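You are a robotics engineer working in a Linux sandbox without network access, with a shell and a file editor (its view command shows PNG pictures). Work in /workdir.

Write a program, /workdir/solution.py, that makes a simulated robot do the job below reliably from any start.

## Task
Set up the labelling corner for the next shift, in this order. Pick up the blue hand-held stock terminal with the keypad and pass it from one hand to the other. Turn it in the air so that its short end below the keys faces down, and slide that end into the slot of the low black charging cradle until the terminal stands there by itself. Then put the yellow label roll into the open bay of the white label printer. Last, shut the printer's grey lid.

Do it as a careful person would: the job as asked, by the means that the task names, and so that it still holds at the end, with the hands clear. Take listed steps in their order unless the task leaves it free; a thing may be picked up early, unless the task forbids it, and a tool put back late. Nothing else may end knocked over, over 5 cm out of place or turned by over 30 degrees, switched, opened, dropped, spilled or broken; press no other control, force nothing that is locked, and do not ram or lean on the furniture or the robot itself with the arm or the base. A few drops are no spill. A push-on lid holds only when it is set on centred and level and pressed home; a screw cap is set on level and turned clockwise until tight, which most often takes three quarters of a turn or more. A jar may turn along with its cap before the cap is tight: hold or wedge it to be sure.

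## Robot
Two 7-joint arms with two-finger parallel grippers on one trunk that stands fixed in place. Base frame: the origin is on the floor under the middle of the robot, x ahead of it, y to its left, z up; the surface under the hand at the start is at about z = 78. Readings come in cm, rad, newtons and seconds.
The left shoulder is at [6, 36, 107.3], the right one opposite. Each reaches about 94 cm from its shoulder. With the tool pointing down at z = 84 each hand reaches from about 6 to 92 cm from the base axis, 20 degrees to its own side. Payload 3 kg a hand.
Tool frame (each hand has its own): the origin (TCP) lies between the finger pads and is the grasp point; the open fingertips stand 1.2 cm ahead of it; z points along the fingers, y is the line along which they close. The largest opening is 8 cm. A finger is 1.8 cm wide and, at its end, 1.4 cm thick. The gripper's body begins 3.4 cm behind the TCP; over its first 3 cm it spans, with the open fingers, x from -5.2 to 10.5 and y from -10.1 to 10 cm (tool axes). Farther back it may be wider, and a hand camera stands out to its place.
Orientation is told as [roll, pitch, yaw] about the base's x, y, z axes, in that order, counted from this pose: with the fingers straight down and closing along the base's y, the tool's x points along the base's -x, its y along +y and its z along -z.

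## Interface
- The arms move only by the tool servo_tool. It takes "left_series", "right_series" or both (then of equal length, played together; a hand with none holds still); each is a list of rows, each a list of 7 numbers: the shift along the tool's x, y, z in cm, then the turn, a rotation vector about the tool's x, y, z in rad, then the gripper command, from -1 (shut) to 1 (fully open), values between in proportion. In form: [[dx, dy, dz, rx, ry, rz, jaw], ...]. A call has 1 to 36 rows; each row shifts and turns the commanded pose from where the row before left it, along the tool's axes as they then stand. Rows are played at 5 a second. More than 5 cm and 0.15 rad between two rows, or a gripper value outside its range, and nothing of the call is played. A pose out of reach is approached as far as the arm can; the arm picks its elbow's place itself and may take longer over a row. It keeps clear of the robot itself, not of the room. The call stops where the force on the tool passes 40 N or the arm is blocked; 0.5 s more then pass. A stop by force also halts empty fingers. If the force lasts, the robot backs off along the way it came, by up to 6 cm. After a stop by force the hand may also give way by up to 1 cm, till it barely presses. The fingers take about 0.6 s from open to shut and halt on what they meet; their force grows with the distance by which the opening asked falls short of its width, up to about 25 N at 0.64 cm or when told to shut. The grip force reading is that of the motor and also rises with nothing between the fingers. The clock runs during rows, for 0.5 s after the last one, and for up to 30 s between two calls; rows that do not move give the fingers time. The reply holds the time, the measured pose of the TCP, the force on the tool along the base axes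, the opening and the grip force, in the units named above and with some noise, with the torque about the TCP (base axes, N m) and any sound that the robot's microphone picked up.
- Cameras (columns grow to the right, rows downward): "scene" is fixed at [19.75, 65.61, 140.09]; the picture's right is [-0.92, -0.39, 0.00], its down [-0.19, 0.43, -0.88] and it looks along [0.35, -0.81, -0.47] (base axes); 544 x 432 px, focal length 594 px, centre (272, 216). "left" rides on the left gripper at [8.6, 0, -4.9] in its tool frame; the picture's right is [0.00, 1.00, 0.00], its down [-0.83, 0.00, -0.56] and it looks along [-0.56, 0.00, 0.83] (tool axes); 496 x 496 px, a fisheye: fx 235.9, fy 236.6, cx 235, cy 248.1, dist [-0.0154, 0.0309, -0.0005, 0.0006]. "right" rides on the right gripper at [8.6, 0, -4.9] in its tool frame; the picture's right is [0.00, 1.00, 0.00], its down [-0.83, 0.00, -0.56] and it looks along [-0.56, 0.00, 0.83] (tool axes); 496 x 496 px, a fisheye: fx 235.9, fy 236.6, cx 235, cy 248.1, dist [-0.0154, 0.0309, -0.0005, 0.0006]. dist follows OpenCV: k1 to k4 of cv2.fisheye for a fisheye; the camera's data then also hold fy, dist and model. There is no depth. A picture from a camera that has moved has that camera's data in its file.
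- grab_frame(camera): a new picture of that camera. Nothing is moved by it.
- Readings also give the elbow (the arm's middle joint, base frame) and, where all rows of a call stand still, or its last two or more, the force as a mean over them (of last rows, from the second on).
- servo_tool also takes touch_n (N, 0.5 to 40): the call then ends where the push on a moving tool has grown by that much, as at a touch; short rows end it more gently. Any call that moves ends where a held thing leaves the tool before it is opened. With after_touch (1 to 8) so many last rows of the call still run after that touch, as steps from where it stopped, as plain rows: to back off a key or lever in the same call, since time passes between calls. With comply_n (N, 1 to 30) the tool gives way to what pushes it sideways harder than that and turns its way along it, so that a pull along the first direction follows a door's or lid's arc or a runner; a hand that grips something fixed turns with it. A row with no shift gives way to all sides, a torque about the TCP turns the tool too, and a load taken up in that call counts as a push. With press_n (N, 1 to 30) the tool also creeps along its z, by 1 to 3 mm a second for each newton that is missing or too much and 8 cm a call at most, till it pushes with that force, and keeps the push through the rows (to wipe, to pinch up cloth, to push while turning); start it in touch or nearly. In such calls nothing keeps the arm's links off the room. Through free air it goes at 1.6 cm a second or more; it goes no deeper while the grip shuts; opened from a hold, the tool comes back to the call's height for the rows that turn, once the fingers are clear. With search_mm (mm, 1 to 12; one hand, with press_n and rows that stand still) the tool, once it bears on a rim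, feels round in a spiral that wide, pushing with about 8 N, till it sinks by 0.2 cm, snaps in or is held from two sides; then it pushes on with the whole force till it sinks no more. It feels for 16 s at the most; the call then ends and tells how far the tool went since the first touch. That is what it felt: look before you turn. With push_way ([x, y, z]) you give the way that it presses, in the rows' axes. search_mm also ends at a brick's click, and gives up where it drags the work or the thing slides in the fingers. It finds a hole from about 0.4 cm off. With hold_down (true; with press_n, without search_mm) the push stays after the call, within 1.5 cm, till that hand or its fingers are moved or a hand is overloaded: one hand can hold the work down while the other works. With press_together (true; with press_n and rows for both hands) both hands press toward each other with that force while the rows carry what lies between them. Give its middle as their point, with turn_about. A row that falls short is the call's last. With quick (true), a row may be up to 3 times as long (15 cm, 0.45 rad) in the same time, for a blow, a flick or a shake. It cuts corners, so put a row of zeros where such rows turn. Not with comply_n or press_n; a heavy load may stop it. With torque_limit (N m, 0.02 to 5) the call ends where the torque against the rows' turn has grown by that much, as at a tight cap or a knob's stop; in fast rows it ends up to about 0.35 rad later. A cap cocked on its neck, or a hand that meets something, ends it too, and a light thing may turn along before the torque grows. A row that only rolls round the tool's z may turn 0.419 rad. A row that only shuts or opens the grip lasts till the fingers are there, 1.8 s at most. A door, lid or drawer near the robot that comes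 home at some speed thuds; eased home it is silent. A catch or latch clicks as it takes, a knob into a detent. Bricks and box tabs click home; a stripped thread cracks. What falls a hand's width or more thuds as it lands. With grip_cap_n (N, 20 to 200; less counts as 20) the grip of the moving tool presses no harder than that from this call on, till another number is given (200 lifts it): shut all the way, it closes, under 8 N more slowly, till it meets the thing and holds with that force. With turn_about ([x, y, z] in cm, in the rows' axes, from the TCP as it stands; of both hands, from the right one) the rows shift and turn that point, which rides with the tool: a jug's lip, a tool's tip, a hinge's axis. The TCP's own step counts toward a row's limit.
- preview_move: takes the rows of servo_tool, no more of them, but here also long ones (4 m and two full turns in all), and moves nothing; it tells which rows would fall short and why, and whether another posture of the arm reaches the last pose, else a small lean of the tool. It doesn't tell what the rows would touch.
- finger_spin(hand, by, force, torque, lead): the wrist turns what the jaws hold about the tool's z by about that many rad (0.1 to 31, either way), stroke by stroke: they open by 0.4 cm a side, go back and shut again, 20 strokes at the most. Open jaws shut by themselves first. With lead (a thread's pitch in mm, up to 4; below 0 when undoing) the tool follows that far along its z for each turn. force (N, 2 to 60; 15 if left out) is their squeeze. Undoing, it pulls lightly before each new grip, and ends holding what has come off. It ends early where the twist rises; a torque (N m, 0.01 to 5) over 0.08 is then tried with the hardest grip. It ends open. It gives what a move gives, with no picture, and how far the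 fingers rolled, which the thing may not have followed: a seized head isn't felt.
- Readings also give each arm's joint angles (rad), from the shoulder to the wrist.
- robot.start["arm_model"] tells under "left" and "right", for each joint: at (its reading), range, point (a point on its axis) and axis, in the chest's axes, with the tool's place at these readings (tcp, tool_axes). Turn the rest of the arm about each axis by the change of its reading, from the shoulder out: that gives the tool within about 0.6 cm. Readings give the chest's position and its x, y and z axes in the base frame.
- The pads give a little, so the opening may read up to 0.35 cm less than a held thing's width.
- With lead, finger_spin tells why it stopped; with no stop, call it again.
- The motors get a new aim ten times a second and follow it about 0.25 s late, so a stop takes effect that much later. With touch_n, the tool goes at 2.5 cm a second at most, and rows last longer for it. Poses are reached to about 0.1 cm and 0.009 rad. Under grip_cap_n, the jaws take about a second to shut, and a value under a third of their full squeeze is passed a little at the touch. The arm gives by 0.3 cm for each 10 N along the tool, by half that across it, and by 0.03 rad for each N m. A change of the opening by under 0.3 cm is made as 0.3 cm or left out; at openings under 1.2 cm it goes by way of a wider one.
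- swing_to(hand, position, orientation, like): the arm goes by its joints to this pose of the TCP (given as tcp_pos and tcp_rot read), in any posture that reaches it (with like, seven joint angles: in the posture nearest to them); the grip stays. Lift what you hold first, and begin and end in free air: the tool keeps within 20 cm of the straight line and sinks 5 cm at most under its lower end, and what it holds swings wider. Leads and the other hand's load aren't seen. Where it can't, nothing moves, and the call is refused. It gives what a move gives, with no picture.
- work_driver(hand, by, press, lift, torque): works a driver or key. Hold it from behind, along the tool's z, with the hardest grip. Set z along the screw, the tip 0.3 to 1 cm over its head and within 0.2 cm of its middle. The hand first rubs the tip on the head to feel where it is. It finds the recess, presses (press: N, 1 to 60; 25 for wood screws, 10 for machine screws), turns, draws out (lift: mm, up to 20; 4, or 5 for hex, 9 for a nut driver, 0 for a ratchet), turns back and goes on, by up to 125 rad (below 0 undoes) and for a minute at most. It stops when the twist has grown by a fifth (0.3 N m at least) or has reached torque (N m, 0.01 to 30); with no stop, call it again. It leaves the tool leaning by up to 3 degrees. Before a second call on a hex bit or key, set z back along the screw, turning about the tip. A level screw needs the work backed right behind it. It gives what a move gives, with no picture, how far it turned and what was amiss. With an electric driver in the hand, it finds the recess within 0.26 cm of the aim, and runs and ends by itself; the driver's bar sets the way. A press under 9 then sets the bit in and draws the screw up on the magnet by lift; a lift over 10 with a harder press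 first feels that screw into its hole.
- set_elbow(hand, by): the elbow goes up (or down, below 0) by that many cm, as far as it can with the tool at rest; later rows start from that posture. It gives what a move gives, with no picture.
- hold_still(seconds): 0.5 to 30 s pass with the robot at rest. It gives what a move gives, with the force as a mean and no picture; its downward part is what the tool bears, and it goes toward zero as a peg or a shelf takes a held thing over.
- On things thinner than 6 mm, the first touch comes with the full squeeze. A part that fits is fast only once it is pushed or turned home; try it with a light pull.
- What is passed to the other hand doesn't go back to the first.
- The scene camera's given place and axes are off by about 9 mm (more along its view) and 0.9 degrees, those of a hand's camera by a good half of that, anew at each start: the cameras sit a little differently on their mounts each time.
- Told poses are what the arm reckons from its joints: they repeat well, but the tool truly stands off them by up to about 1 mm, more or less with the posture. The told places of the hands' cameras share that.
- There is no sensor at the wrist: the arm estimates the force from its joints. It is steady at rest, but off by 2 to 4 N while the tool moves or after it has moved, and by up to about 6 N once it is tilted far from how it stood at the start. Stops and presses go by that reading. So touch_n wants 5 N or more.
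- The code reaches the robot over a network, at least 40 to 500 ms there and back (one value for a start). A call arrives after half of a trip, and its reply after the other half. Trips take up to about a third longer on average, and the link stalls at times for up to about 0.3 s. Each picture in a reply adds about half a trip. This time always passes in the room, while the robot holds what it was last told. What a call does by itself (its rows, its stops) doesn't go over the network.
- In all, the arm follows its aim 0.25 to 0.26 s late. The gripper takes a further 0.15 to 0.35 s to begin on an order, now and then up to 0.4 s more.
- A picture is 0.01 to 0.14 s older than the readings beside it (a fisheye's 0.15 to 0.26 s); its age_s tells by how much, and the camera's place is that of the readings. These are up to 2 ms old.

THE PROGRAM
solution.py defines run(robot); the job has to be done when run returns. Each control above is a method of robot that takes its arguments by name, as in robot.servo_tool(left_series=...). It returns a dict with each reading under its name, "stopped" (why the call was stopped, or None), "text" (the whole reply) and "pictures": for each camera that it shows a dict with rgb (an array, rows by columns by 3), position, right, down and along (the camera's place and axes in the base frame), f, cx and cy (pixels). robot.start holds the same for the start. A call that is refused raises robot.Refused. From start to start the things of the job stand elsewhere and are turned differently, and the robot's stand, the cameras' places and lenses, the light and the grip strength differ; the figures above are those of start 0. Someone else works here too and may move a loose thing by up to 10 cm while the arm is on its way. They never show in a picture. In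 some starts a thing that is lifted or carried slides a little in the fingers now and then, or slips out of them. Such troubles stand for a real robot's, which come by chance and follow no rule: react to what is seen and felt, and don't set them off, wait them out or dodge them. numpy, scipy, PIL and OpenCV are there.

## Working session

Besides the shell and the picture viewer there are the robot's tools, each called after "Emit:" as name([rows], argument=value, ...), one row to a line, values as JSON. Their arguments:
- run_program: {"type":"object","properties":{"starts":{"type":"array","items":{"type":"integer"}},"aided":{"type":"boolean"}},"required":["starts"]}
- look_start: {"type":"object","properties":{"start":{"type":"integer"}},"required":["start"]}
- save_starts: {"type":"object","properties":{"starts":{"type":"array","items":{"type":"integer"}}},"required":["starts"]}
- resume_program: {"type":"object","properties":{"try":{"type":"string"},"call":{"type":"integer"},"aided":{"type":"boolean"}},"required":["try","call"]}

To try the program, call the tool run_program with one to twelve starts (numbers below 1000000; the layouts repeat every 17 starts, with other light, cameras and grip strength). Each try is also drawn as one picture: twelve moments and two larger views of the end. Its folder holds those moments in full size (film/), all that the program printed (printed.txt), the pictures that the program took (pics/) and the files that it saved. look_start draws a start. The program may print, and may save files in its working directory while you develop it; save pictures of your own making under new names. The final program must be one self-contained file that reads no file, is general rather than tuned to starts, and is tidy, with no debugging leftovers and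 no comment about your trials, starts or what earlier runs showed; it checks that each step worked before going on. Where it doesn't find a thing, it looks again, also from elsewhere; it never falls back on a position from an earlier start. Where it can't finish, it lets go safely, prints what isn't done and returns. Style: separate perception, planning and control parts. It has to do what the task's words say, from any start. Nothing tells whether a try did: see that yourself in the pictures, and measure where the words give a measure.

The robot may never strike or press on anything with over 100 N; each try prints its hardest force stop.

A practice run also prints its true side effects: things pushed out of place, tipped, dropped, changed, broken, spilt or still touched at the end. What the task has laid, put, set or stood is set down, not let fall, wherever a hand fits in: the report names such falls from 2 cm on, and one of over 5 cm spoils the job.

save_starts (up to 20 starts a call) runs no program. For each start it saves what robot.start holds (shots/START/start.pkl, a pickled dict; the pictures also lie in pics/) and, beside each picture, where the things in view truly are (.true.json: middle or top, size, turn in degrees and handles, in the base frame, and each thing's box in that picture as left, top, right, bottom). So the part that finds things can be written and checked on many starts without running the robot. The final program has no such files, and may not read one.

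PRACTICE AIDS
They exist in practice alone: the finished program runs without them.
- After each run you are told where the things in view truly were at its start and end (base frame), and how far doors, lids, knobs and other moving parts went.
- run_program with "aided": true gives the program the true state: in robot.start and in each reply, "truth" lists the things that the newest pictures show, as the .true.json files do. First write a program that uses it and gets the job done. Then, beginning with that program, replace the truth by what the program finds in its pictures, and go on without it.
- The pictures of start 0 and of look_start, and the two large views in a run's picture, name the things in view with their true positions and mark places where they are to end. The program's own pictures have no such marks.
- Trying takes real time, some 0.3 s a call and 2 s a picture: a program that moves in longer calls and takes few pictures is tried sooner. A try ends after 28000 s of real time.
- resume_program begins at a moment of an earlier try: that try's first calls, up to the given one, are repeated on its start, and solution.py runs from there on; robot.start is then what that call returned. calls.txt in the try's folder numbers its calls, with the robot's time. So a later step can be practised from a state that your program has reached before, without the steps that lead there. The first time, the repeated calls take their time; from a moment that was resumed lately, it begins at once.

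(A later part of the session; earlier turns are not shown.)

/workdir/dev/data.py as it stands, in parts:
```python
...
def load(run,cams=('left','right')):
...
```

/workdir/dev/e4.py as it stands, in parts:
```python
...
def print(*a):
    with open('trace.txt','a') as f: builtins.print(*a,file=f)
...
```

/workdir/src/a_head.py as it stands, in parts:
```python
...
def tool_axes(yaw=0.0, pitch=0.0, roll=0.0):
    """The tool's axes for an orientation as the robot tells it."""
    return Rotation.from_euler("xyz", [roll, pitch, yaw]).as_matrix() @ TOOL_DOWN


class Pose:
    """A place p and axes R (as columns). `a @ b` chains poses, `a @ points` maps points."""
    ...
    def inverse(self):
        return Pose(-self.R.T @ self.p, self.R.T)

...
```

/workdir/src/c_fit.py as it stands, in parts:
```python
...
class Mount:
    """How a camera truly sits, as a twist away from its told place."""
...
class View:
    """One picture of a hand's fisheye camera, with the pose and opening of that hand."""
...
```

```bash
cd /workdir && cat src/c_fit.py dev/data.py dev/base.py dev/e4.py
```

```text
# ======================================================================================
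# Perception: pictures, and fitting shapes to them
# ======================================================================================

PIXEL = 1 / 236
LENS_CIRCLE = 1.08
MOUNT_SPREAD = np.array([0.35, 0.35, 0.5, 0.007, 0.007, 0.007])
FAINTEST_EDGE = np.array([0.012, 0.008, 0.008])
ON_COUNTER = np.array([3.0, 3.0, 0.3, 0.002, 0.002, 0.5])
UNKNOWN = np.array([3.0, 3.0, 3.0, 0.5, 0.5, 0.5])


class Mount:
    """How a camera truly sits, as a twist away from its told place."""

    def __init__(self):
        self.error = np.zeros(6)


class View:
    """One picture of a hand's fisheye camera, with the pose and opening of that hand."""

    def __init__(self, picture, mount, tool, opening):
        left, _, right = np.linalg.svd(np.array([picture["right"], picture["down"], picture["along"]]).T)
        self.told = Pose(picture["position"], left @ right)
        self.mount, self.tool, self.gripper = mount, tool, gripper_shape(opening)
        self.focal = np.array([picture["f"], picture.get("fy", picture["f"])])
        self.centre = np.array([picture["cx"], picture["cy"]])
        self.lens = np.r_[np.array(picture["dist"])[::-1], 1.0]
        self.blinds = placed(self.gripper, tool)
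        self.channels = self._channels(picture["rgb"])
        self.size = np.array(self.channels.shape[1::-1])

    @staticmethod
    def _channels(rgb):
        """Brightness, blueness and yellowness, with the bright grey surfaces taken as (1, 0, 0)."""
        colour = cv2.GaussianBlur(rgb.astype(np.float32), (0, 0), 0.7)
        pixels = colour[::4, ::4].reshape(-1, 3)
        level = pixels.min(1)
        white = np.median(pixels[level >= np.percentile(level, 75)], axis=0)
        red, green, blue = np.moveaxis(colour / np.maximum(white, 1.0), -1, 0)
        return np.dstack([(red + green + blue) / 3, blue - red, (red + green) / 2 - blue])

    @property
    def pose(self):
        return self.told.nudged(self.mount.error)

    def pixels(self, rays):
        """Where directions in the base frame show in the picture, and whether they do."""
        local = rays @ self.pose.R
        side = np.maximum(np.hypot(local[..., 0], local[..., 1]), 1e-9)
        angle = np.arctan2(side, local[..., 2])
        radius = angle * np.polyval(self.lens, np.minimum(angle, 1.6) ** 2)
        spot = local[..., :2] * (radius / side)[..., None] * self.focal + self.centre
        return spot, (angle < LENS_CIRCLE) & ((spot > 1) & (spot < self.size - 2)).all(-1)

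    def rays(self, spots):
        flat = (np.asarray(spots, float) - self.centre) / self.focal
        radius = np.maximum(np.linalg.norm(flat, axis=-1), 1e-9)
        angle = radius
        for _ in range(6):
            angle = radius / np.polyval(self.lens, angle ** 2)
        local = np.concatenate([flat * (np.sin(angle) / radius)[..., None], np.cos(angle)[..., None]], -1)
        return local @ self.pose.R.T

    def along(self, rays, image=None):
        """The picture's values along a two-dimensional array of directions."""
        spot, inside = self.pixels(rays)
        spot = spot.astype(np.float32)
        return cv2.remap(self.channels if image is None else image, spot[..., 0], spot[..., 1],
                         cv2.INTER_LINEAR), inside

    def at(self, points, image=None):
        """The picture's values at a two-dimensional array of points, and which of them it shows."""
        origin = self.pose.p
        rays = points - origin
        values, inside = self.along(rays, image)
        hidden = ray_hits(self.blinds, origin, rays.reshape(-1, 3), 0.0, 1.0, 0.3)
        return values, inside & ~hidden.reshape(inside.shape)


Edges = namedtuple("Edges", "index point across channel sign")
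Matches = namedtuple("Matches", "index point normal weight")


def visible_edges(shape, pose, view, hiders):
    """The edge samples that the view should show, each with the direction across its edge."""
    eye = pose.inverse() @ view.pose.p
    sight = unit(shape.point - eye)
    across = unit(np.cross(shape.tangent, sight))
    facing_a, facing_b = dot(shape.a, sight) < 0, dot(shape.b, sight) < 0
    corner, mark = shape.kind == CORNER, shape.kind == MARK
    crease = corner & facing_a & facing_b
    outline = (corner & (facing_a != facing_b)) | (shape.kind == BARREL)
    outward = np.where(mark[:, None], shape.b, np.where(crease[:, None], shape.b - shape.a, shape.a + shape.b))
    across *= np.where((dot(across, outward) < 0) & (shape.kind != BARREL), -1, 1)[:, None]
    point = shape.point + shape.radius[:, None] * np.where(crease[:, None], unit(shape.a + shape.b), across)
    channel, sign = shape.channel.copy(), np.where(crease, shape.crease, shape.outline)

    # The rim of a coloured thing's pale end stands out by its brightness only.
    pale_end = outline & corner & facing_a & (shape.crease > 0)
    channel[pale_end], sign[pale_end] = GREY, 0
    # Against the thing itself an outline may be lighter or darker.
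    ray, distance = unit(point - eye), np.linalg.norm(point - eye, axis=1)
    sign[outline & ray_hits(shape.solids, eye, unit(point + 0.35 * across - eye), 0.0, 1e3, 0.0)] = 0

    shown = outline | (crease & (shape.crease != 0)) | (mark & (dot(shape.a, sight) < -0.12))
    shown &= np.abs(dot(shape.tangent, sight)) < 0.96
    if shape is not view.gripper:
        shown &= ~ray_hits(shape.solids, eye, ray, 0.0, distance, -0.1 - 0.3 * shape.radius[corner].max())
        shown &= ~ray_hits(view.blinds + hiders, view.pose.p, ray @ pose.R.T, 0.0, distance - 0.3, 0.2)
    shown &= view.pixels(ray @ pose.R.T)[1]
    return Edges(np.flatnonzero(shown), pose @ point[shown], across[shown] @ pose.R.T, channel[shown], sign[shown])


def match_edges(shape, pose, view, reach, hiders):
    """Looks up to `reach` cm to both sides of every expected edge for the one in the picture.

    A match is a plane through the camera in which the point should lie; weight 0 means none.
    """
    edges = visible_edges(shape, pose, view, hiders)
    count = len(edges.index)
    if count == 0:
        return Matches(edges.index, edges.point, edges.across, np.zeros(0))
    sight = edges.point - view.pose.p
    span = np.maximum(reach / np.linalg.norm(sight, axis=1), 3 * PIXEL)
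    sight = unit(sight)
    across = unit(edges.across - dot(edges.across, sight)[:, None] * sight)
    steps = np.linspace(-1, 1, 31)
    rays = sight[:, None] + (span[:, None] * steps)[..., None] * across[:, None]
    beside = 1.2 * PIXEL * np.cross(sight, across)[:, None]
    values, inside = view.along(rays)
    values = (values + view.along(rays + beside)[0] + view.along(rays - beside)[0]) / 3
    rows = np.arange(count)
    profile = ndimage.gaussian_filter1d(values[rows, :, edges.channel], 1.0, axis=1, mode="nearest")
    stride = span * (steps[1] - steps[0])
    slope = np.gradient(profile, axis=1) / np.minimum(stride / PIXEL, 1.0)[:, None]
    slope = np.where(edges.sign[:, None] == 0, np.abs(slope), slope * edges.sign[:, None])
    before, here, after = slope[:, :-2], slope[:, 1:-1], slope[:, 2:]
    peaks = (here >= before) & (here > after) & inside[:, 1:-1] & (here > FAINTEST_EDGE[edges.channel, None])
    merit = np.where(peaks, here * np.exp(-1.5 * steps[1:-1] ** 2), 0.0)
    best = merit.argmax(1)
    before, here, after = before[rows, best], here[rows, best], after[rows, best]
    fine = np.clip(0.5 * (after - before) / np.maximum(2 * here - before - after, 1e-9), -0.5, 0.5)
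    offset = span * steps[1:-1][best] + fine * stride
    weight = np.where(merit[rows, best] > 0, np.minimum(here / (4 * FAINTEST_EDGE[edges.channel]), 1.0), 0.0)
    return Matches(edges.index, edges.point, unit(across - offset[:, None] * sight), weight)


class Guess:
    """A thing's pose while it is being fitted; `spread` is how far it may stray, in its own axes."""

    def __init__(self, shape, pose, spread, hiders=()):
        self.shape, self.pose, self.first = shape, pose, pose
        self.spread, self.hiders = np.array(spread, float), list(hiders)


def fit(guesses, views, reaches, calibrate=False):
    """Moves the guesses, and with `calibrate` the cameras' mounts too, onto the pictures' edges."""
    mounts = list(dict.fromkeys(view.mount for view in views)) if calibrate else []
    slot = {item: slice(6 * i, 6 * i + 6) for i, item in enumerate(guesses + mounts)}
    stiffness = np.concatenate([guess.spread for guess in guesses] + [MOUNT_SPREAD] * len(mounts)) ** -2.0
    for reach in reaches:
        blocks = []
        for view in views:
            camera = view.pose
            for guess in guesses + [None] * calibrate:
                shape, pose = (guess.shape, guess.pose) if guess else (view.gripper, view.tool)
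                found = match_edges(shape, pose, view, reach if guess else min(reach, 0.3),
                                    guess.hiders if guess else [])
                sight = found.point - camera.p
                distance = np.linalg.norm(sight, axis=1)
                pull = found.normal / distance[:, None]
                jacobian = np.zeros((len(distance), len(stiffness)))
                if guess:
                    jacobian[:, slot[guess]] = np.hstack([pull @ pose.R, np.cross(found.point - pose.p, pull) @ pose.R])
                if calibrate:
                    jacobian[:, slot[view.mount]] = -np.hstack([pull @ camera.R, np.cross(sight, pull) @ camera.R])
                noise = np.hypot(PIXEL, (0.1 if guess else 0.03) / distance)
                blocks.append((jacobian, dot(pull, sight), found.weight / noise ** 2,
                               np.maximum(0.25 * reach / distance, 0.8 * PIXEL)))
        jacobian, error, weight, tolerance = (np.concatenate(part) for part in zip(*blocks))
        strayed = np.concatenate([guess.first.twist_to(guess.pose) for guess in guesses]
                                 + [mount.error for mount in mounts])
        step = np.zeros(len(stiffness))
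        for _ in range(5):
            weighted = jacobian.T * (weight / (1 + ((error + jacobian @ step) / tolerance) ** 2))
            step = -np.linalg.solve(weighted @ jacobian + np.diag(stiffness), weighted @ error + stiffness * strayed)
        for guess in guesses:
            guess.pose = guess.pose.nudged(step[slot[guess]])
        for mount in mounts:
            mount.error = mount.error + step[slot[mount]]


def support(guess, views, fewest=20):
    """The share of the expected edges that the pictures show where the guess has them."""
    seen = expected = 0
    for view in views:
        found = match_edges(guess.shape, guess.pose, view, 0.4, guess.hiders)
        sight = found.point - view.pose.p
        slack = np.maximum(1.3 * PIXEL * np.linalg.norm(sight, axis=1), 0.15)
        seen += np.sum((np.abs(dot(found.normal, sight)) < slack) * np.minimum(2 * found.weight, 1.0))
        expected += len(found.index)
    return seen / max(expected, fewest)


def seat_camera(views):
    """Finds how a camera sits on its mount from where its own open fingers show."""
    mount = views[0].mount
    mount.error = np.zeros(6)
    steps = np.arange(-1.2, 1.21, 0.1)
    shifts = np.stack(np.meshgrid(steps, steps, 1.5 * steps[::2]), -1).reshape(-1, 3)
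    merit = np.zeros(len(shifts))
    for view in views:
        edges = visible_edges(view.gripper, view.tool, view, [])
        sight = edges.point - view.told.p - (shifts @ view.told.R.T)[:, None]
        outer, inner = (view.along(sight + side * edges.across)[0][..., GREY] for side in (0.12, -0.12))
        change = outer - inner
        merit += np.where(edges.sign == 0, 0.5 * np.abs(change), change * edges.sign).clip(-0.25, 0.25).sum(1)
    mount.error[:3] = shifts[merit.argmax()]
    fit([], views, (0.25, 0.15, 0.1, 0.1), calibrate=True)


import sys,pickle,glob,os
sys.path.insert(0,'/workdir/dev')
src=''.join(open(f).read() for f in sorted(glob.glob('/workdir/src/[a-z]_*.py')))
exec(compile(src,'solution','exec'),globals())
CAM_IN_TOOL=None
def load(run,cams=('left','right')):
    M={c:Mount() for c in cams}; out=[]
    for e in pickle.load(open(f'/workdir/runs/{run}/log.pkl','rb')):
        c=e['cam']
        if c not in cams: continue
        st=e['st']; pic=e['reply']['pictures'][c]
        tool=Pose(st[c+'_tcp_pos'],tool_axes(*st[c+'_tcp_rot'][::-1]))
        v=View(pic,M[c],tool,st[c+'_grip_width']); v.cam=c; v.rgb=pic['rgb']; v.tag=e['tag']; v.st=st
        v.truth={t['name']:t for t in (e['reply'].get('truth') or [])}
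        out.append(v)
    return out
def draw(v,guesses,k=2,own=False):
    im=cv2.resize(np.clip(255*(v.rgb[...,::-1]/255.)**(1/1.4),0,255).astype(np.uint8),None,fx=k,fy=k,interpolation=cv2.INTER_CUBIC)
    for sh,po,hid in [(g.shape,g.pose,g.hiders) for g in guesses]+[(v.gripper,v.tool,[])]*own:
        m=match_edges(sh,po,v,0.3,hid); s=m.point-v.pose.p
        if not len(s): continue
        uv=v.pixels(s)[0]; e=np.abs(dot(m.normal,unit(s)))/PIXEL
        for u,w,ee in zip(uv,m.weight,e):
            cv2.circle(im,tuple(np.round(((u+0.5)*k-0.5)*16).astype(int).tolist()),16,(255,0,255) if w==0 else (0,255,0) if ee<1.3 else (0,0,255),-1,cv2.LINE_AA,4)
    return im
def tile(ims,cols):
    h=max(i.shape[0] for i in ims); w=max(i.shape[1] for i in ims)
    ims=[cv2.copyMakeBorder(i,0,h-i.shape[0],0,w-i.shape[1],0) for i in ims]
    while len(ims)%cols: ims.append(np.zeros_like(ims[0]))
    return np.vstack([np.hstack(ims[i:i+cols]) for i in range(0,len(ims),cols)])
import numpy as np, pickle
from scipy.spatial.transform import Rotation as Rot
R0=np.diag([-1.,1,-1])
def rpy(r,p,y): return Rot.from_euler('xyz',[r,p,y]).as_matrix()@R0
def D(r,p,y): return rpy(*np.radians([r,p,y]))
class Bot:
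    def __init__(s,robot):
        s.r=robot; s.st=robot.start; s.jaw={h:np.clip(s.st[h+'_grip_width']/4-1,-1,1) for h in('left','right')}; s.log=[]
    def pose(s,h): return np.array(s.st[h+'_tcp_pos']),rpy(*s.st[h+'_tcp_rot'])
    def rows(s,h,p,R,n=None,step=3.0,turn=0.13,start=None):
        p0,Ra=start or s.pose(h); p=np.array(p,float)
        if R is None: R=Ra
        w=Rot.from_matrix(Ra.T@R).as_rotvec()
        n=n or max(1,int(np.ceil(max(np.linalg.norm(p-p0)/step,np.linalg.norm(w)/turn))))
        out=[];Rc=Ra
        for i in range(n):
            out.append([*(Rc.T@(p-p0)/n),*(w/n),s.jaw[h]]); Rc=Rc@Rot.from_rotvec(w/n).as_matrix()
        return [[float(v) for v in r] for r in out]
    def call(s,**kw):
        s.st=s.r.servo_tool(**kw); return s.st
    def go(s,h,p,R=None,step=3.0,turn=0.13,**kw):
        rows=s.rows(h,p,R,step=step,turn=turn)
        for i in range(0,len(rows),36):
            r=s.call(**{h+'_series':rows[i:i+36]},**kw)
            if r['stopped']: break
        q,Q=s.pose(h)
        print(h,'go',np.round(p,2),'err',np.round(q-p,2),'rot',None if R is None else np.round(Rot.from_matrix(Q@R.T).as_rotvec(),3),r['stopped'],'F',r[h+'_force'],'w',r[h+'_grip_width'],'q',r[h+'_joint angles'],'t',r['t'])
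        return r
    def grip(s,h,j,n=4,**kw):
        s.jaw[h]=j
        r=s.call(**{h+'_series':[[0,0,0,0,0,0,j]]*n},**kw)
        print(h,'grip',j,r[h+'_grip_width'],r[h+'_grasp_force'],r[h+'_force'],r[h+'_ft_torque'],r['stopped'])
        return r
    def shot(s,c,tag=''):
        r=s.r.grab_frame(camera=c)
        s.log.append(dict(cam=c,tag=tag,reply=r,st={k:v for k,v in s.st.items() if k!='pictures'}))
        return r
    def save(s): pickle.dump(s.log,open('log.pkl','wb'))
import builtins
def print(*a):
    with open('trace.txt','a') as f: builtins.print(*a,file=f)
def tr(r,name):
    for t in r.get('truth',[]):
        if t['name']==name: return t
def run(robot):
    b=Bot(robot)
    try: job(robot,b)
    finally: b.save()
def job(robot,b):
    K={}
    def look(c,name=None,h=None):
        r=b.shot(c,name or '')
        for t in r['truth']: K[t['name']]=t
        t=tr(r,name)
        if t:
            rel=''
            if h: p,R=b.pose(h); rel=np.round(R.T@(np.array(t['centre'])-p),2)
            print('  TRUE',name,{k:v for k,v in t.items() if k in('centre','yaw','tilt','now')},rel)
        return t
    def held(h,w):
        if abs(b.st[h+'_grip_width']-w)>0.5:
            print('LOST',b.st['text']); robot.hold_still(seconds=1); look('scene'); look(h); 
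            print([ (K[n]['centre'],K[n]['yaw'],K[n]['tilt']) for n in ('stock terminal','label roll')]); return False
        return True
    for t in robot.start['truth']: K[t['name']]=t
    for p,R in [([58,14,106],D(0,10,0)),([62,24,104],D(0,5,-70)),([58,8,104],D(-25,10,0)),([50,25,108],D(0,-10,-20))]:
        b.go('left',p,R); look('left')
    b.go('left',[45,35,112],D(-30,0,0))
    for p,R in [([42,-15,108],D(0,25,0)),([52,-15,104],D(0,15,60)),([55,-2,104],D(0,5,-30)),([45,-15,102],D(25,0,0))]:
        b.go('right',p,R); look('right')
    N_='stock terminal'
    for i in range(3):
        T=np.array(K[N_]['centre']); yaw=K[N_]['yaw']+90; R=D(0,8,yaw); L=-D(0,0,yaw)[:,0]
        g=T-0.5*L+[0,0,0.5]
        b.go('right',g+[0,0,10],R); look('right',N_)
        b.go('right',g+[0,0,4],R); look('right',N_)
        if np.linalg.norm(T-K[N_]['centre'])<0.3: break
        print('MOVED')
    b.go('right',g,R,step=1,touch_n=8)
    b.grip('right',-1,5); look('right',N_,'right')
    b.go('right',g+[0,0,12],R,step=2); look('right',N_,'right')
    if not held('right',7): return
    X=Rot.from_euler('x',20,degrees=True).as_matrix()
    b.go('right',[42,0,96.],X@D(0,8,90)); t=look('right',N_,'right')
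    if not held('right',7): return
    p,R=b.pose('right'); L=X@[0,1,0]; N=X@[0,0,1]; C=np.array(t['centre'])
    RL=np.column_stack([np.cross(N,L),np.cross(-L,np.cross(N,L)),-L])
    b.jaw['left']=0.2
    b.go('left',C+L*13,RL); look('left',N_,'right')
    if not held('right',7): return
    b.go('left',C+L*5.25,RL,step=1,touch_n=8)
    b.grip('left',-1,5); b.grip('right',1,5)
    b.go('right',p+N*8,R,step=1.5); look('right',N_,'left')
    b.go('right',[42,-22,108],D(0,0,45)); 
    if not held('left',2.4): return
    b.go('left',[52,15,100],D(0,0,-90)); look('left',N_,'left')
    if not held('left',2.4): return
    W=np.array(K['charging cradle well']['top'])
    b.go('left',W+[-6,0,13+6],D(0,0,-90)); t=look('left',N_,'left')
    if not held('left',2.4): return
    o=b.pose('left')[0]-t['centre']+[0,0,7.75]
    b.go('left',W+o+[0,0,6],D(0,0,-90))
    b.go('left',W+o+[0,0,-1],D(0,0,-90),step=0.5,touch_n=8); look('left',N_,'left')
    b.grip('left',0.3,5)
    b.go('left',W+[0,0,20],D(0,0,-90),step=1.5)
    b.go('left',[50,30,110],D(0,0,-30))
    N_='label roll'
    for i in range(3):
        C=np.array(K[N_]['centre']); g=C+[0,0,2.8]
        b.go('right',g+[0,0,12],D(0,0,0)); look('right',N_)
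        b.go('right',g+[0,0,4],D(0,0,0)); look('right',N_)
        if np.linalg.norm(C-K[N_]['centre'])<0.3: break
        print('MOVED')
    b.go('right',g,D(0,0,0),step=1,touch_n=8)
    b.grip('right',-1,5); look('right',N_,'right')
    B=np.array(K['printer roll bay']['top'])
    b.go('right',[g[0],g[1],94.5],D(0,0,0),step=2); look('right',N_,'right')
    if not held('right',6.2): return
    b.go('right',[B[0]-12,B[1],94.5],D(0,0,0)); look('right',N_,'right')
    if not held('right',6.2): return
    b.go('right',[B[0]-0.5,B[1],94.5],D(0,0,0)); look('right',N_,'right')
    if not held('right',6.2): return
    b.go('right',[B[0]-0.5,B[1],88],D(0,0,0),step=1,touch_n=8)
    b.go('right',[B[0]-0.5,B[1],85],D(0,0,0),step=0.25,touch_n=6); look('right',N_,'right')
    b.grip('right',6.55/4-1,5)
    b.go('right',[B[0]-0.5,B[1],93],D(0,0,0),step=1); look('right',N_)
    b.jaw['right']=-1
    b.go('right',[B[0]-4,B[1],102],D(0,-25,0)); 
    piv=np.array(K['printer lid']['pivot'])
    def tip(a,r,off,pitch):
        a=np.radians(a); u=np.array([-np.cos(a),0,np.sin(a)]); n=np.array([np.sin(a),0,np.cos(a)])
        R=D(0,pitch,0); return piv+u*r+n*off-R[:,2]*1.2,R
    p,R=tip(100,10,2.6,-25)
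    b.go('right',[p[0],p[1],101.5],R)
    b.go('right',p,R,step=1,touch_n=8)
    for a in (90,70,50,30,10):
        p,R=tip(a,10,1.5,-25*min(1,a/70)); r=b.go('right',p,R,step=1,touch_n=15)
    r=b.go('right',p+[0,0,-3],R,step=0.25,touch_n=8); print(r.get('heard'))
    for f in (15,25,30):
        r=b.call(right_series=[[0,0,0,0,0,0,-1]]*8,press_n=f); print(f,r.get('heard'),r['right_force'],r['right_tcp_pos'])
        if r.get('heard'): break
    b.go('right',p+[0,0,4],R); b.go('right',[55,-5,105],D(0,10,0)); look('right','printer lid')
```

```bash
cd /workdir && ls runs/005_start7 runs/005_start7/pics | head -80; cat dev/mont.py; cat start0/pics/000_left.json; cat shots/0/pics/*scene*.true.json | head -c 5000
```

```text
runs/005_start7:
calls.txt
film
film.png
log.pkl
pics
printed.txt
solution.py
trace.txt

runs/005_start7/pics:
000_left.json
000_left.png
000_right.json
000_right.png
000_scene.json
000_scene.png
002_left.json
002_left.png
005_left.json
005_left.png
007_left.json
007_left.png
010_left.json
010_left.png
013_right.json
013_right.png
016_right.json
016_right.png
019_right.json
019_right.png
021_right.json
021_right.png
024_right.json
024_right.png
026_right.json
026_right.png
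030_right.json
030_right.png
032_right.json
032_right.png
035_right.json
035_right.png
037_left.json
037_left.png
044_right.json
044_right.png
048_left.json
048_left.png
050_left.json
050_left.png
054_left.json
054_left.png
060_right.json
060_right.png
062_right.json
062_right.png
066_right.json
066_right.png
068_right.json
068_right.png
071_right.json
071_right.png
073_right.json
073_right.png
077_right.json
077_right.png
081_right.json
081_right.png
100_right.json
100_right.png
import cv2,numpy as np,sys,glob
def mont(files,out,cols=3,size=None,g=1.3):
    ims=[]
    for f in files:
        im=cv2.imread(f) if isinstance(f,str) else f
        im=np.clip(255*(im/255.)**(1/g),0,255).astype(np.uint8)
        im=cv2.resize(im,size or (496,496),interpolation=cv2.INTER_CUBIC)
        if isinstance(f,str): cv2.putText(im,f.split('/')[-1],(3,14),0,0.5,(0,255,255),1)
        ims.append(im)
    while len(ims)%cols: ims.append(np.zeros_like(ims[0]))
    cv2.imwrite(out,np.vstack([np.hstack(ims[i:i+cols]) for i in range(0,len(ims),cols)]))
if __name__=='__main__':
    mont(sys.argv[3:],sys.argv[1],int(sys.argv[2]))
{"position": [49.51, 23.83, 122.41], "right": [-0.0004, 1.0, -0.0003], "down": [0.8279, 0.0006, 0.5609], "along": [0.5609, -0.0, -0.8279], "f": 235.9, "cx": 235.0, "cy": 248.1, "fy": 236.6, "dist": [-0.0154, 0.0309, -0.0005, 0.0006], "model": "fisheye", "age_s": 0.177}{"time_s": 0.0, "things": [{"name": "stock terminal", "centre": [44.8, 3.0, 79.2], "size": [7.0, 2.4, 15.5], "yaw": -90.0, "tilt": 90, "foot_top_z": [78.0, 80.4], "box": [234, 333, 345, 396]}, {"name": "charging cradle well", "top": [75.0, 15.0, 79.8], "size": [7.6, 2.9], "yaw": -90.0}, {"name": "label roll", "centre": [49.5, -20.5, 81.1], "size": [6.2, 6.2, 6.2], "yaw": -28.0, "tilt": 0, "foot_top_z": [78.0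, 84.2], "box": [295, 242, 330, 289]}, {"name": "printer roll bay", "top": [69.7, -1.0, 79.4], "size": [9.2, 9.0], "yaw": -90.0}, {"name": "printer lid", "centre": [76.3, -1.0, 92.9], "handles": [[77.2, -1.0, 98.5]], "moves": "turns", "axis": [0.0, 1.0, 0.0], "pivot": [75.3, -1.0, 87.4], "now": 100.0, "shut_open": [0.0, 100.0], "box": [82, 185, 146, 276]}, {"name": "printer power key", "centre": [60.2, 3.0, 87.0], "handles": [[60.2, 3.0, 87.1]], "moves": "slides", "axis": [0.0, 0.0, -1.0], "now": -0.0, "shut_open": [0.0, 0.2], "box": [189, 293, 201, 301]}, {"name": "rubber stamp", "centre": [45.0, -30.0, 81.9], "size": [6.2, 3.2, 7.8], "yaw": -90.0, "tilt": 0, "foot_top_z": [78.0, 85.8], "handles": [[45.0, -30.0, 84.1]], "box": [339, 224, 362, 267]}, {"name": "print key", "centre": [60.2, -5.0, 87.0], "handles": [[60.2, -5.0, 87.1]], "moves": "slides", "axis": [0.0, 0.0, -1.0], "now": -0.0, "shut_open": [0.0, 0.2], "box": [214, 267, 225, 273]}, {"name": "charging cradle", "centre": [75.0, 15.0, 81.8], "size": [10.4, 10.0, 7.7], "yaw": -90.0, "tilt": 0, "foot_top_z": [78.0, 85.7], "box": [24, 305, 120, 397]}, {"name": "price checker", "centre": [71.0, -25.0, 88.0], "size": [12.0, 12.5, 20.0], "yaw": -90.0, "tilt": 0, "foot_top_z": [78.0, 98.0], "box": [175, 143, 258, 263]}, {"name": "kids wash bottle", "centre": [60.2, -53.9, 90.8], "size": [9.4, 4.7, 12.5], "yaw": -87.0, "tilt": 87, "foot_top_z": [88.1, 93.5], "box": [294, 135, 345, 162]}, {"name": "dome cap", "centre": [57.0, -49.3, 86.1], "size": [9.0, 5.9, 5.2], "yaw": 88.0, "tilt": 90, "foot_top_z": [82.1, 90.1], "box": [306, 156, 338, 188]}, {"name": "terminal one key", "centre": [45.6, 4.8, 80.4], "handles": [[45.6, 4.8, 80.5]], "moves": "slides", "axis": [0.0, 0.0, -1.0], "now": -0.0, "shut_open": [0.0, 0.2], "box":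 [275, 360, 284, 366]}, {"name": "label printer", "centre": [64.5, -1.0, 82.9], "size": [12.0, 22.0, 9.8], "yaw": -90.0, "tilt": 0, "foot_top_z": [78.0, 87.8], "box": [105, 244, 257, 351]}, {"name": "terminal four key", "centre": [44.1, 4.8, 80.4], "handles": [[44.1, 4.8, 80.5]], "moves": "slides", "axis": [0.0, 0.0, -1.0], "now": -0.0, "shut_open": [0.0, 0.2], "box": [285, 362, 293, 369]}, {"name": "price checker clear key", "centre": [67.2, -27.8, 81.2], "handles": [[67.2, -27.8, 81.3]], "moves": "slides", "axis": [0.0, 0.0, -1.0], "now": -0.0, "shut_open": [0.0, 0.2], "box": [238, 226, 246, 231]}]}
```

View /workdir/start0/pics/000_scene.png

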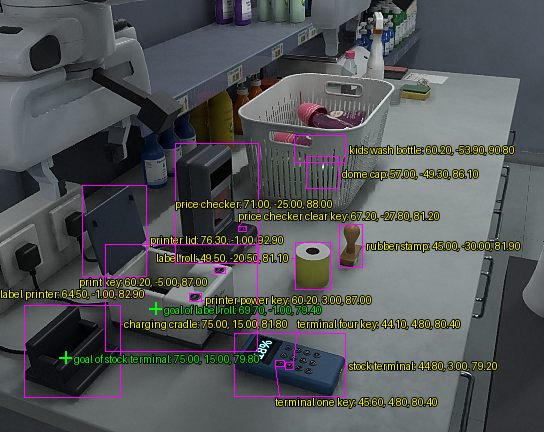

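```bash
cd /workdir && P=runs/005_start7/pics; python dev/mont.py /tmp/m.png 4 $P/000_left.png $P/000_right.png $P/002_left.png $P/005_left.png $P/007_left.png $P/010_left.png $P/013_right.png $P/016_right.png $P/019_right.png $P/021_right.png $P/024_right.png $P/026_right.png;  python dev/mont.py /tmp/m2.png 4 $P/030_right.png $P/032_right.png $P/035_right.png $P/037_left.png $P/044_right.png $P/048_left.png $P/050_left.png $P/054_left.png $P/062_right.png $P/068_right.png $P/073_right.png $P/100_right.png
```

```text
(no output)
```

View /tmp/m.png

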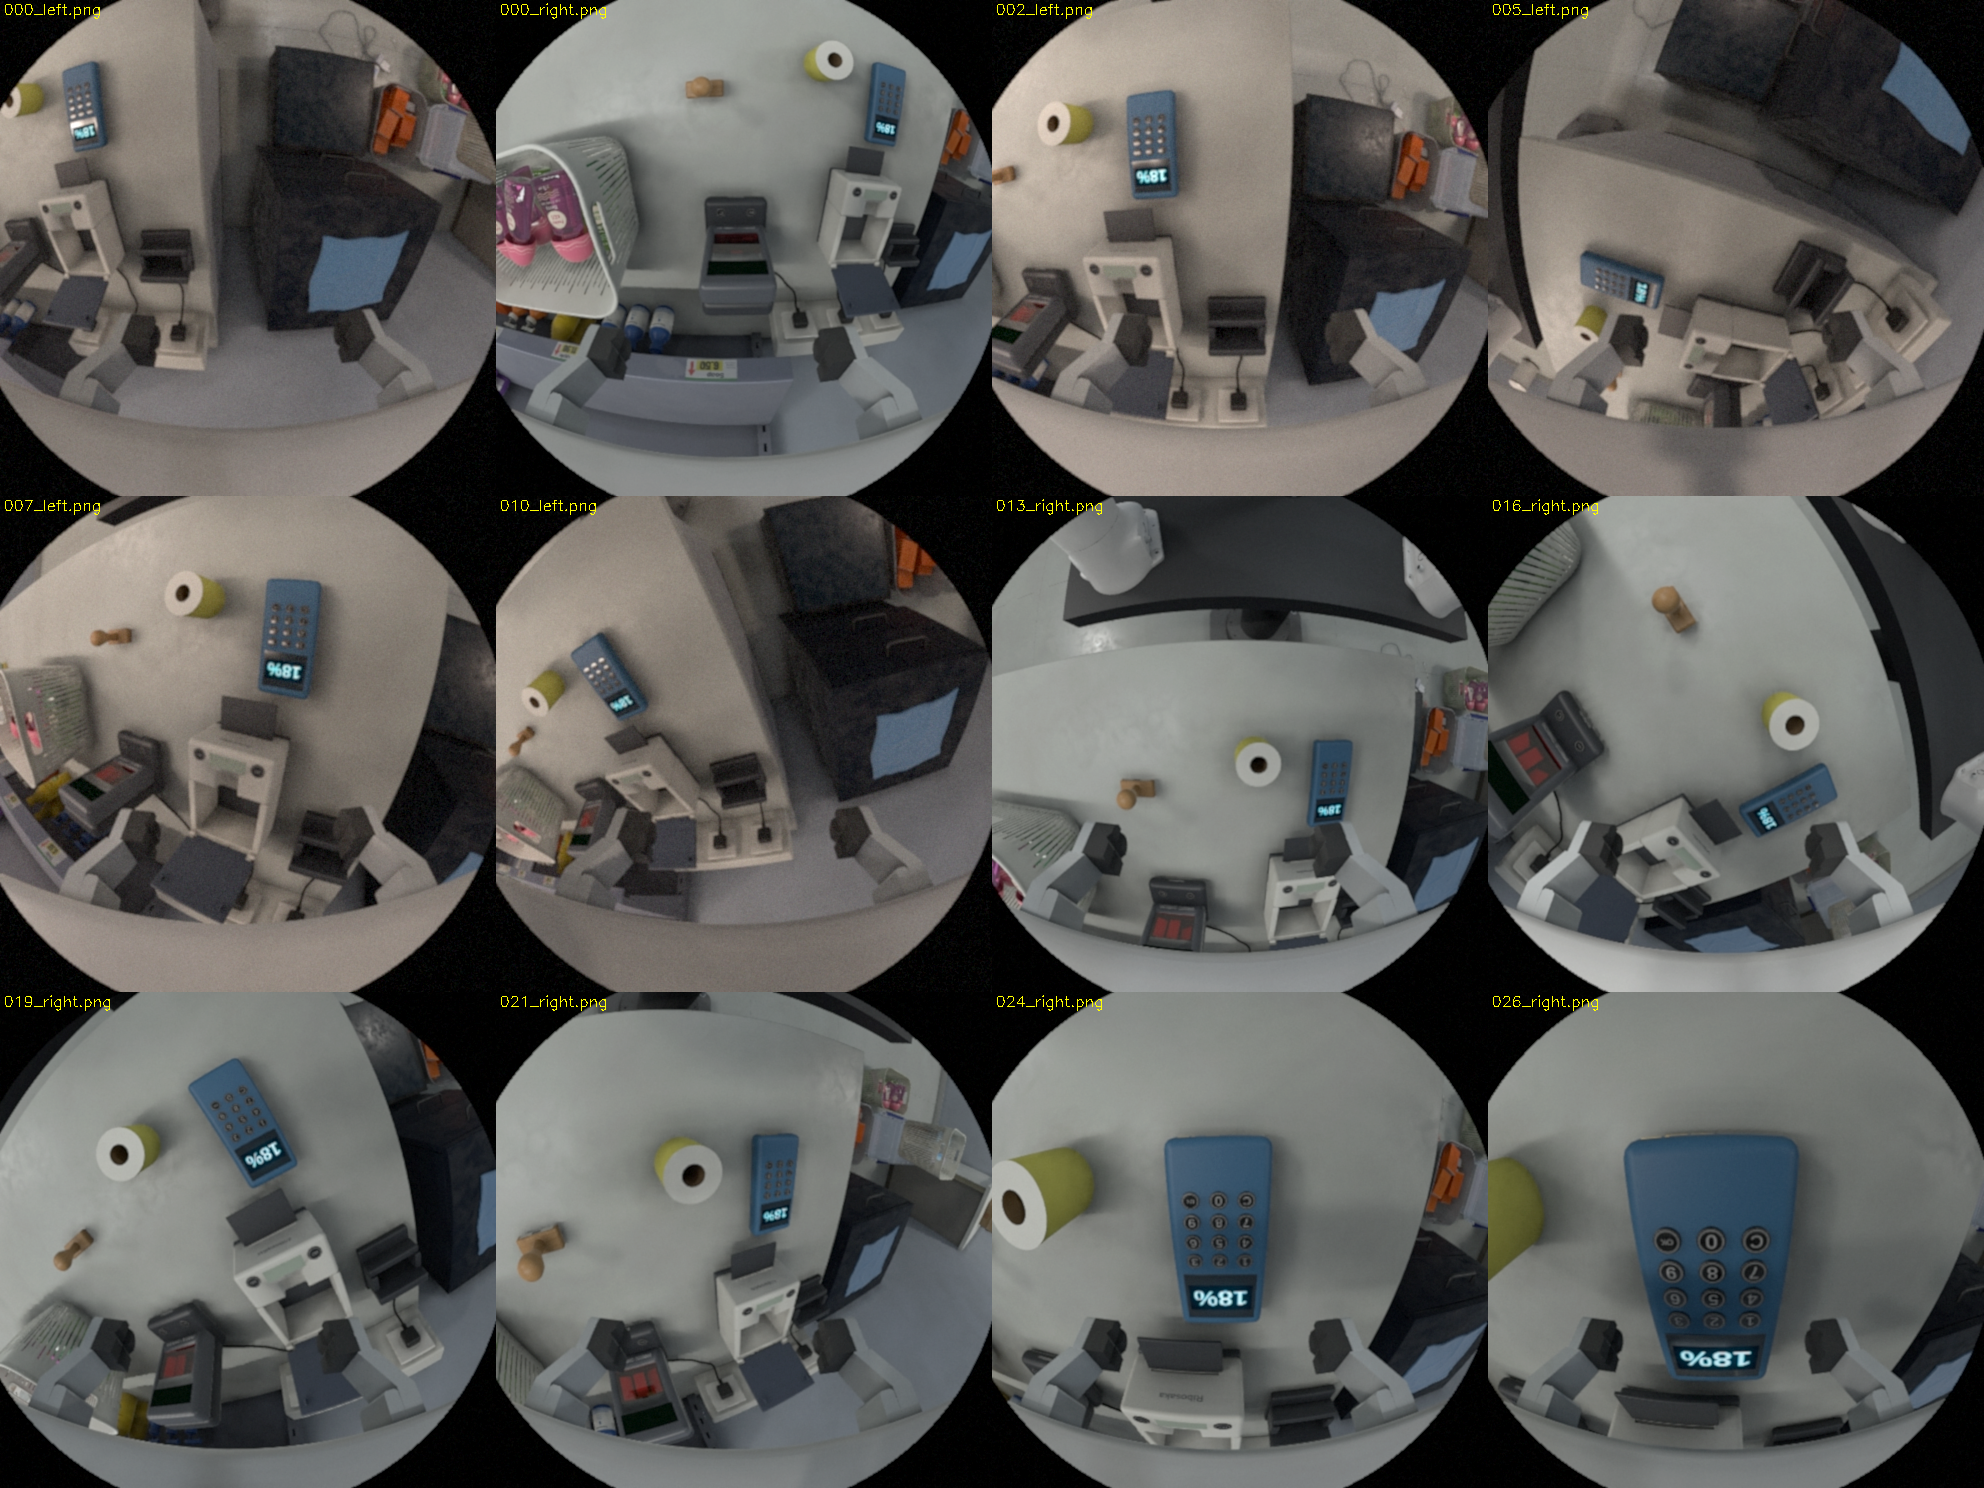

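View /tmp/m2.png

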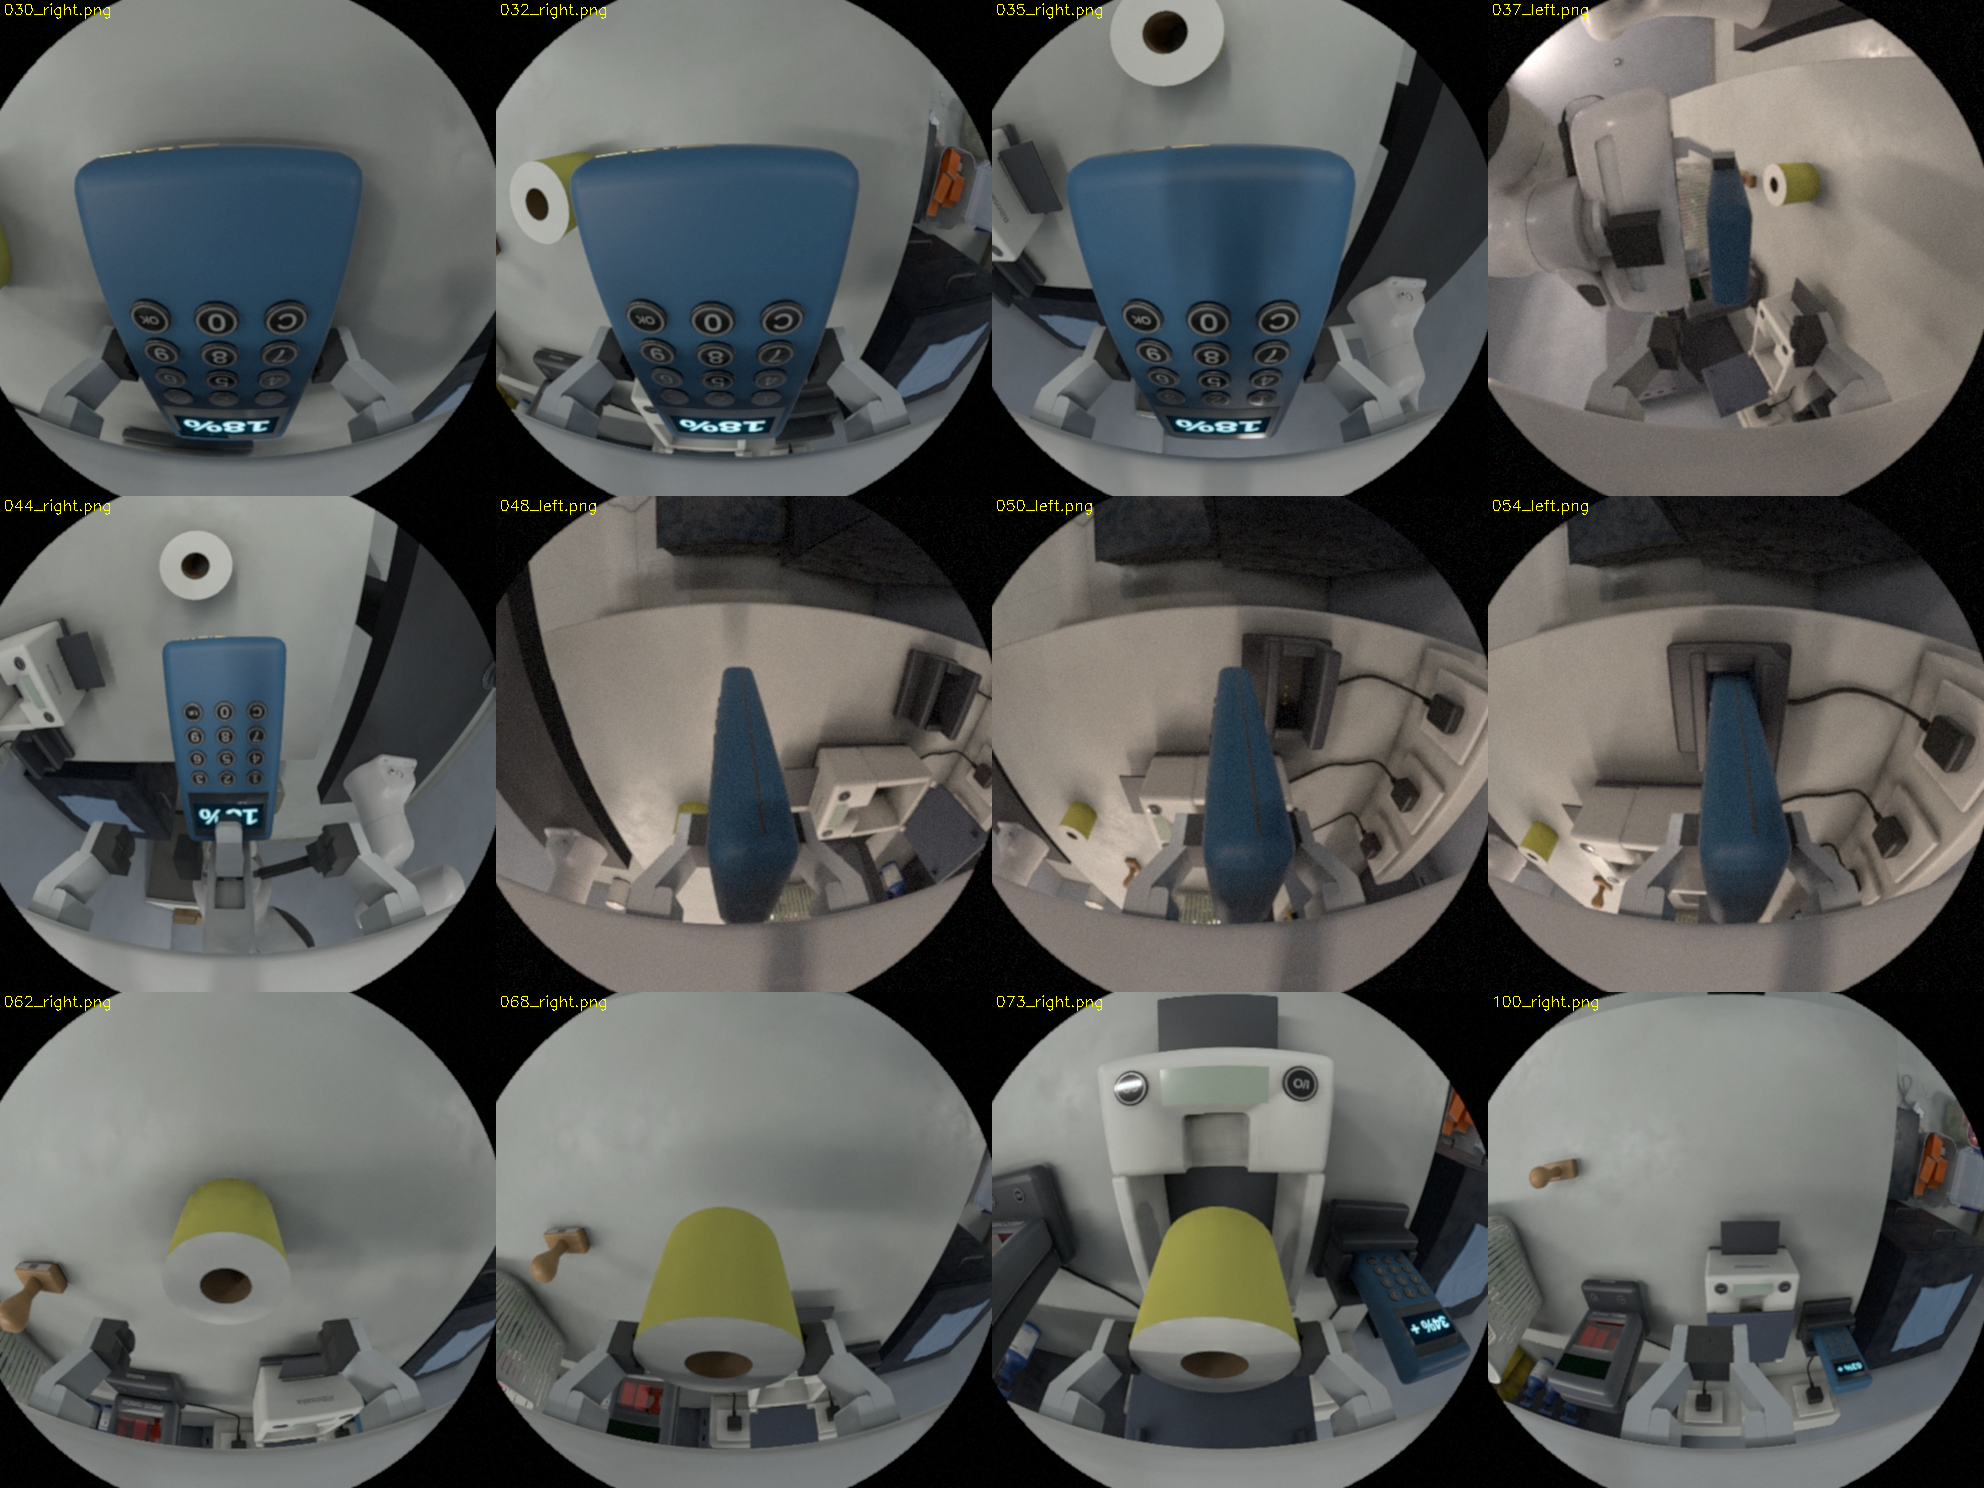

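```bash
cd /workdir && cat > /tmp/t1.py <<'E'
exec(open('/workdir/dev/data.py').read())
import json
np.set_printoptions(precision=3,suppress=True,linewidth=200)
for s in range(17):
    st=pickle.load(open(f'shots/{s}/start.pkl','rb'))
    T={t['name']:t for f in glob.glob(f'shots/{s}/pics/*.true.json') for t in json.load(open(f))['things']}
    out=[]
    for c in ('left','right'):
        p=st['pictures'][c]; tool=Pose(st[c+'_tcp_pos'],tool_axes(*st[c+'_tcp_rot'][::-1]))
        v=View(p,Mount(),tool,8)
        rel=tool.inverse()@v.told
        out.append(f"{np.round(tool.p)} {rel.p} {rel.R[:,2]} f{p['f']:.0f}")
    print(s,*out,T['label roll']['centre'][:2],T['stock terminal']['centre'][:2])
E
python /tmp/t1.py
```

```text
0 [ 58.  24. 117.] [ 8.47  -0.01  -4.943] [-0.563 -0.     0.827] f236 [ 47. -26. 120.] [ 8.57  0.03 -4.94] [-0.562  0.001  0.827] f236 [49.5, -20.5] [44.8, 3.0]
1 [ 60.  22. 119.] [ 8.54 -0.07 -4.92] [-0.564  0.     0.826] f236 [ 61. -32. 112.] [ 8.57   0.003 -4.92 ] [-0.563  0.001  0.826] f236 [37.1, -33.0] [44.8, 3.0]
2 [ 59.  28. 116.] [ 8.58  0.1  -4.92] [-0.563  0.002  0.827] f236 [ 62. -27. 121.] [ 8.62   0.02  -4.893] [-0.563  0.001  0.826] f236 [24.7, -9.0] [44.8, 3.0]
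3 [ 55.  19. 116.] [ 8.55   0.077 -4.91 ] [-0.564  0.     0.826] f236 [ 51. -19. 122.] [ 8.6   0.03 -4.92] [-0.563 -0.     0.826] f236 [36.3, -12.1] [44.8, 3.0]
4 [ 62.  17. 112.] [ 8.66  0.09 -4.97] [-0.562  0.     0.827] f236 [ 54. -20. 113.] [ 8.6    0.007 -4.91 ] [-0.562 -0.001  0.827] f236 [28.6, -30.9] [44.7, 3.0]
5 [ 52.  23. 115.] [ 8.605  0.11  -4.944] [-0.563  0.     0.826] f236 [ 58. -28. 119.] [ 8.63  0.04 -4.9 ] [-0.563  0.     0.826] f236 [29.4, 4.6] [44.7, 3.0]
6 [ 58.  31. 114.] [ 8.72   0.038 -4.94 ] [-0.562  0.     0.827] f236 [ 57. -17. 113.] [ 8.64 -0.02 -4.9 ] [-0.562  0.001  0.827] f236 [25.4, -5.3] [44.8, 3.0]
7 [ 61.  30. 113.] [ 8.62  0.12 -4.93] [-0.563 -0.     0.827] f236 [ 61. -26. 116.] [ 8.63   0.04  -4.873] [-0.563 -0.001  0.827] f236 [44.6, -10.3] [49.8, 3.0]
8 [ 58.  24. 120.] [ 8.57 -0.1  -4.97] [-0.563 -0.     0.826] f236 [ 48. -21. 121.] [ 8.59 -0.01 -4.9 ] [-0.562 -0.001  0.827] f236 [24.5, -24.2] [44.7, -2.0]
9 [ 57.  22. 121.] [ 8.7   0.1  -4.87] [-0.562  0.     0.827] f236 [ 55. -22. 118.] [ 8.59  0.05 -4.9 ] [-0.563  0.     0.826] f236 [46.4, -15.8] [44.7, 3.0]
10 [ 51.  15. 120.] [ 8.7  -0.01 -4.92] [-0.561  0.003  0.827] f236 [ 64. -26. 115.] [ 8.64  0.   -4.91] [-0.562  0.003  0.827] f236 [38.5, -25.2] [44.7, 3.0]
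11 [ 61.  22. 115.] [ 8.5    0.093 -4.95 ] [-0.562 -0.     0.827] f236 [ 60. -29. 122.] [ 8.6   0.05 -4.89] [-0.563 -0.002  0.827] f236 [32.1, 5.0] [44.8, 3.0]
12 [ 54.  26. 114.] [ 8.68  -0.065 -4.913] [-0.563  0.002  0.826] f236 [ 52. -26. 120.] [ 8.62 -0.02 -4.93] [-0.562  0.001  0.827] f236 [23.9, -22.0] [44.8, 3.0]
13 [ 53.  20. 119.] [ 8.6   -0.117 -4.95 ] [-0.562 -0.     0.827] f236 [ 66. -20. 112.] [ 8.62  -0.037 -4.9  ] [-0.561 -0.     0.827] f236 [63.0, -26.3] [49.8, 8.0]
14 [ 52.  21. 113.] [ 8.44   0.01  -4.947] [-0.563 -0.001  0.826] f236 [ 62. -24. 118.] [ 8.57 -0.01 -4.91] [-0.564 -0.001  0.826] f236 [59.0, -29.0] [44.7, 3.0]
15 [ 52.  24. 120.] [ 8.49 -0.07 -4.95] [-0.562 -0.     0.827] f236 [ 57. -25. 119.] [ 8.55   0.007 -4.93 ] [-0.562 -0.001  0.827] f236 [64.2, -19.0] [49.8, 8.0]
16 [ 52.  20. 112.] [ 8.68  -0.02  -4.913] [-0.562 -0.     0.827] f236 [ 57. -28. 121.] [ 8.61 -0.02 -4.9 ] [-0.561 -0.001  0.828] f236 [52.9, -23.3] [44.7, 3.0]
```

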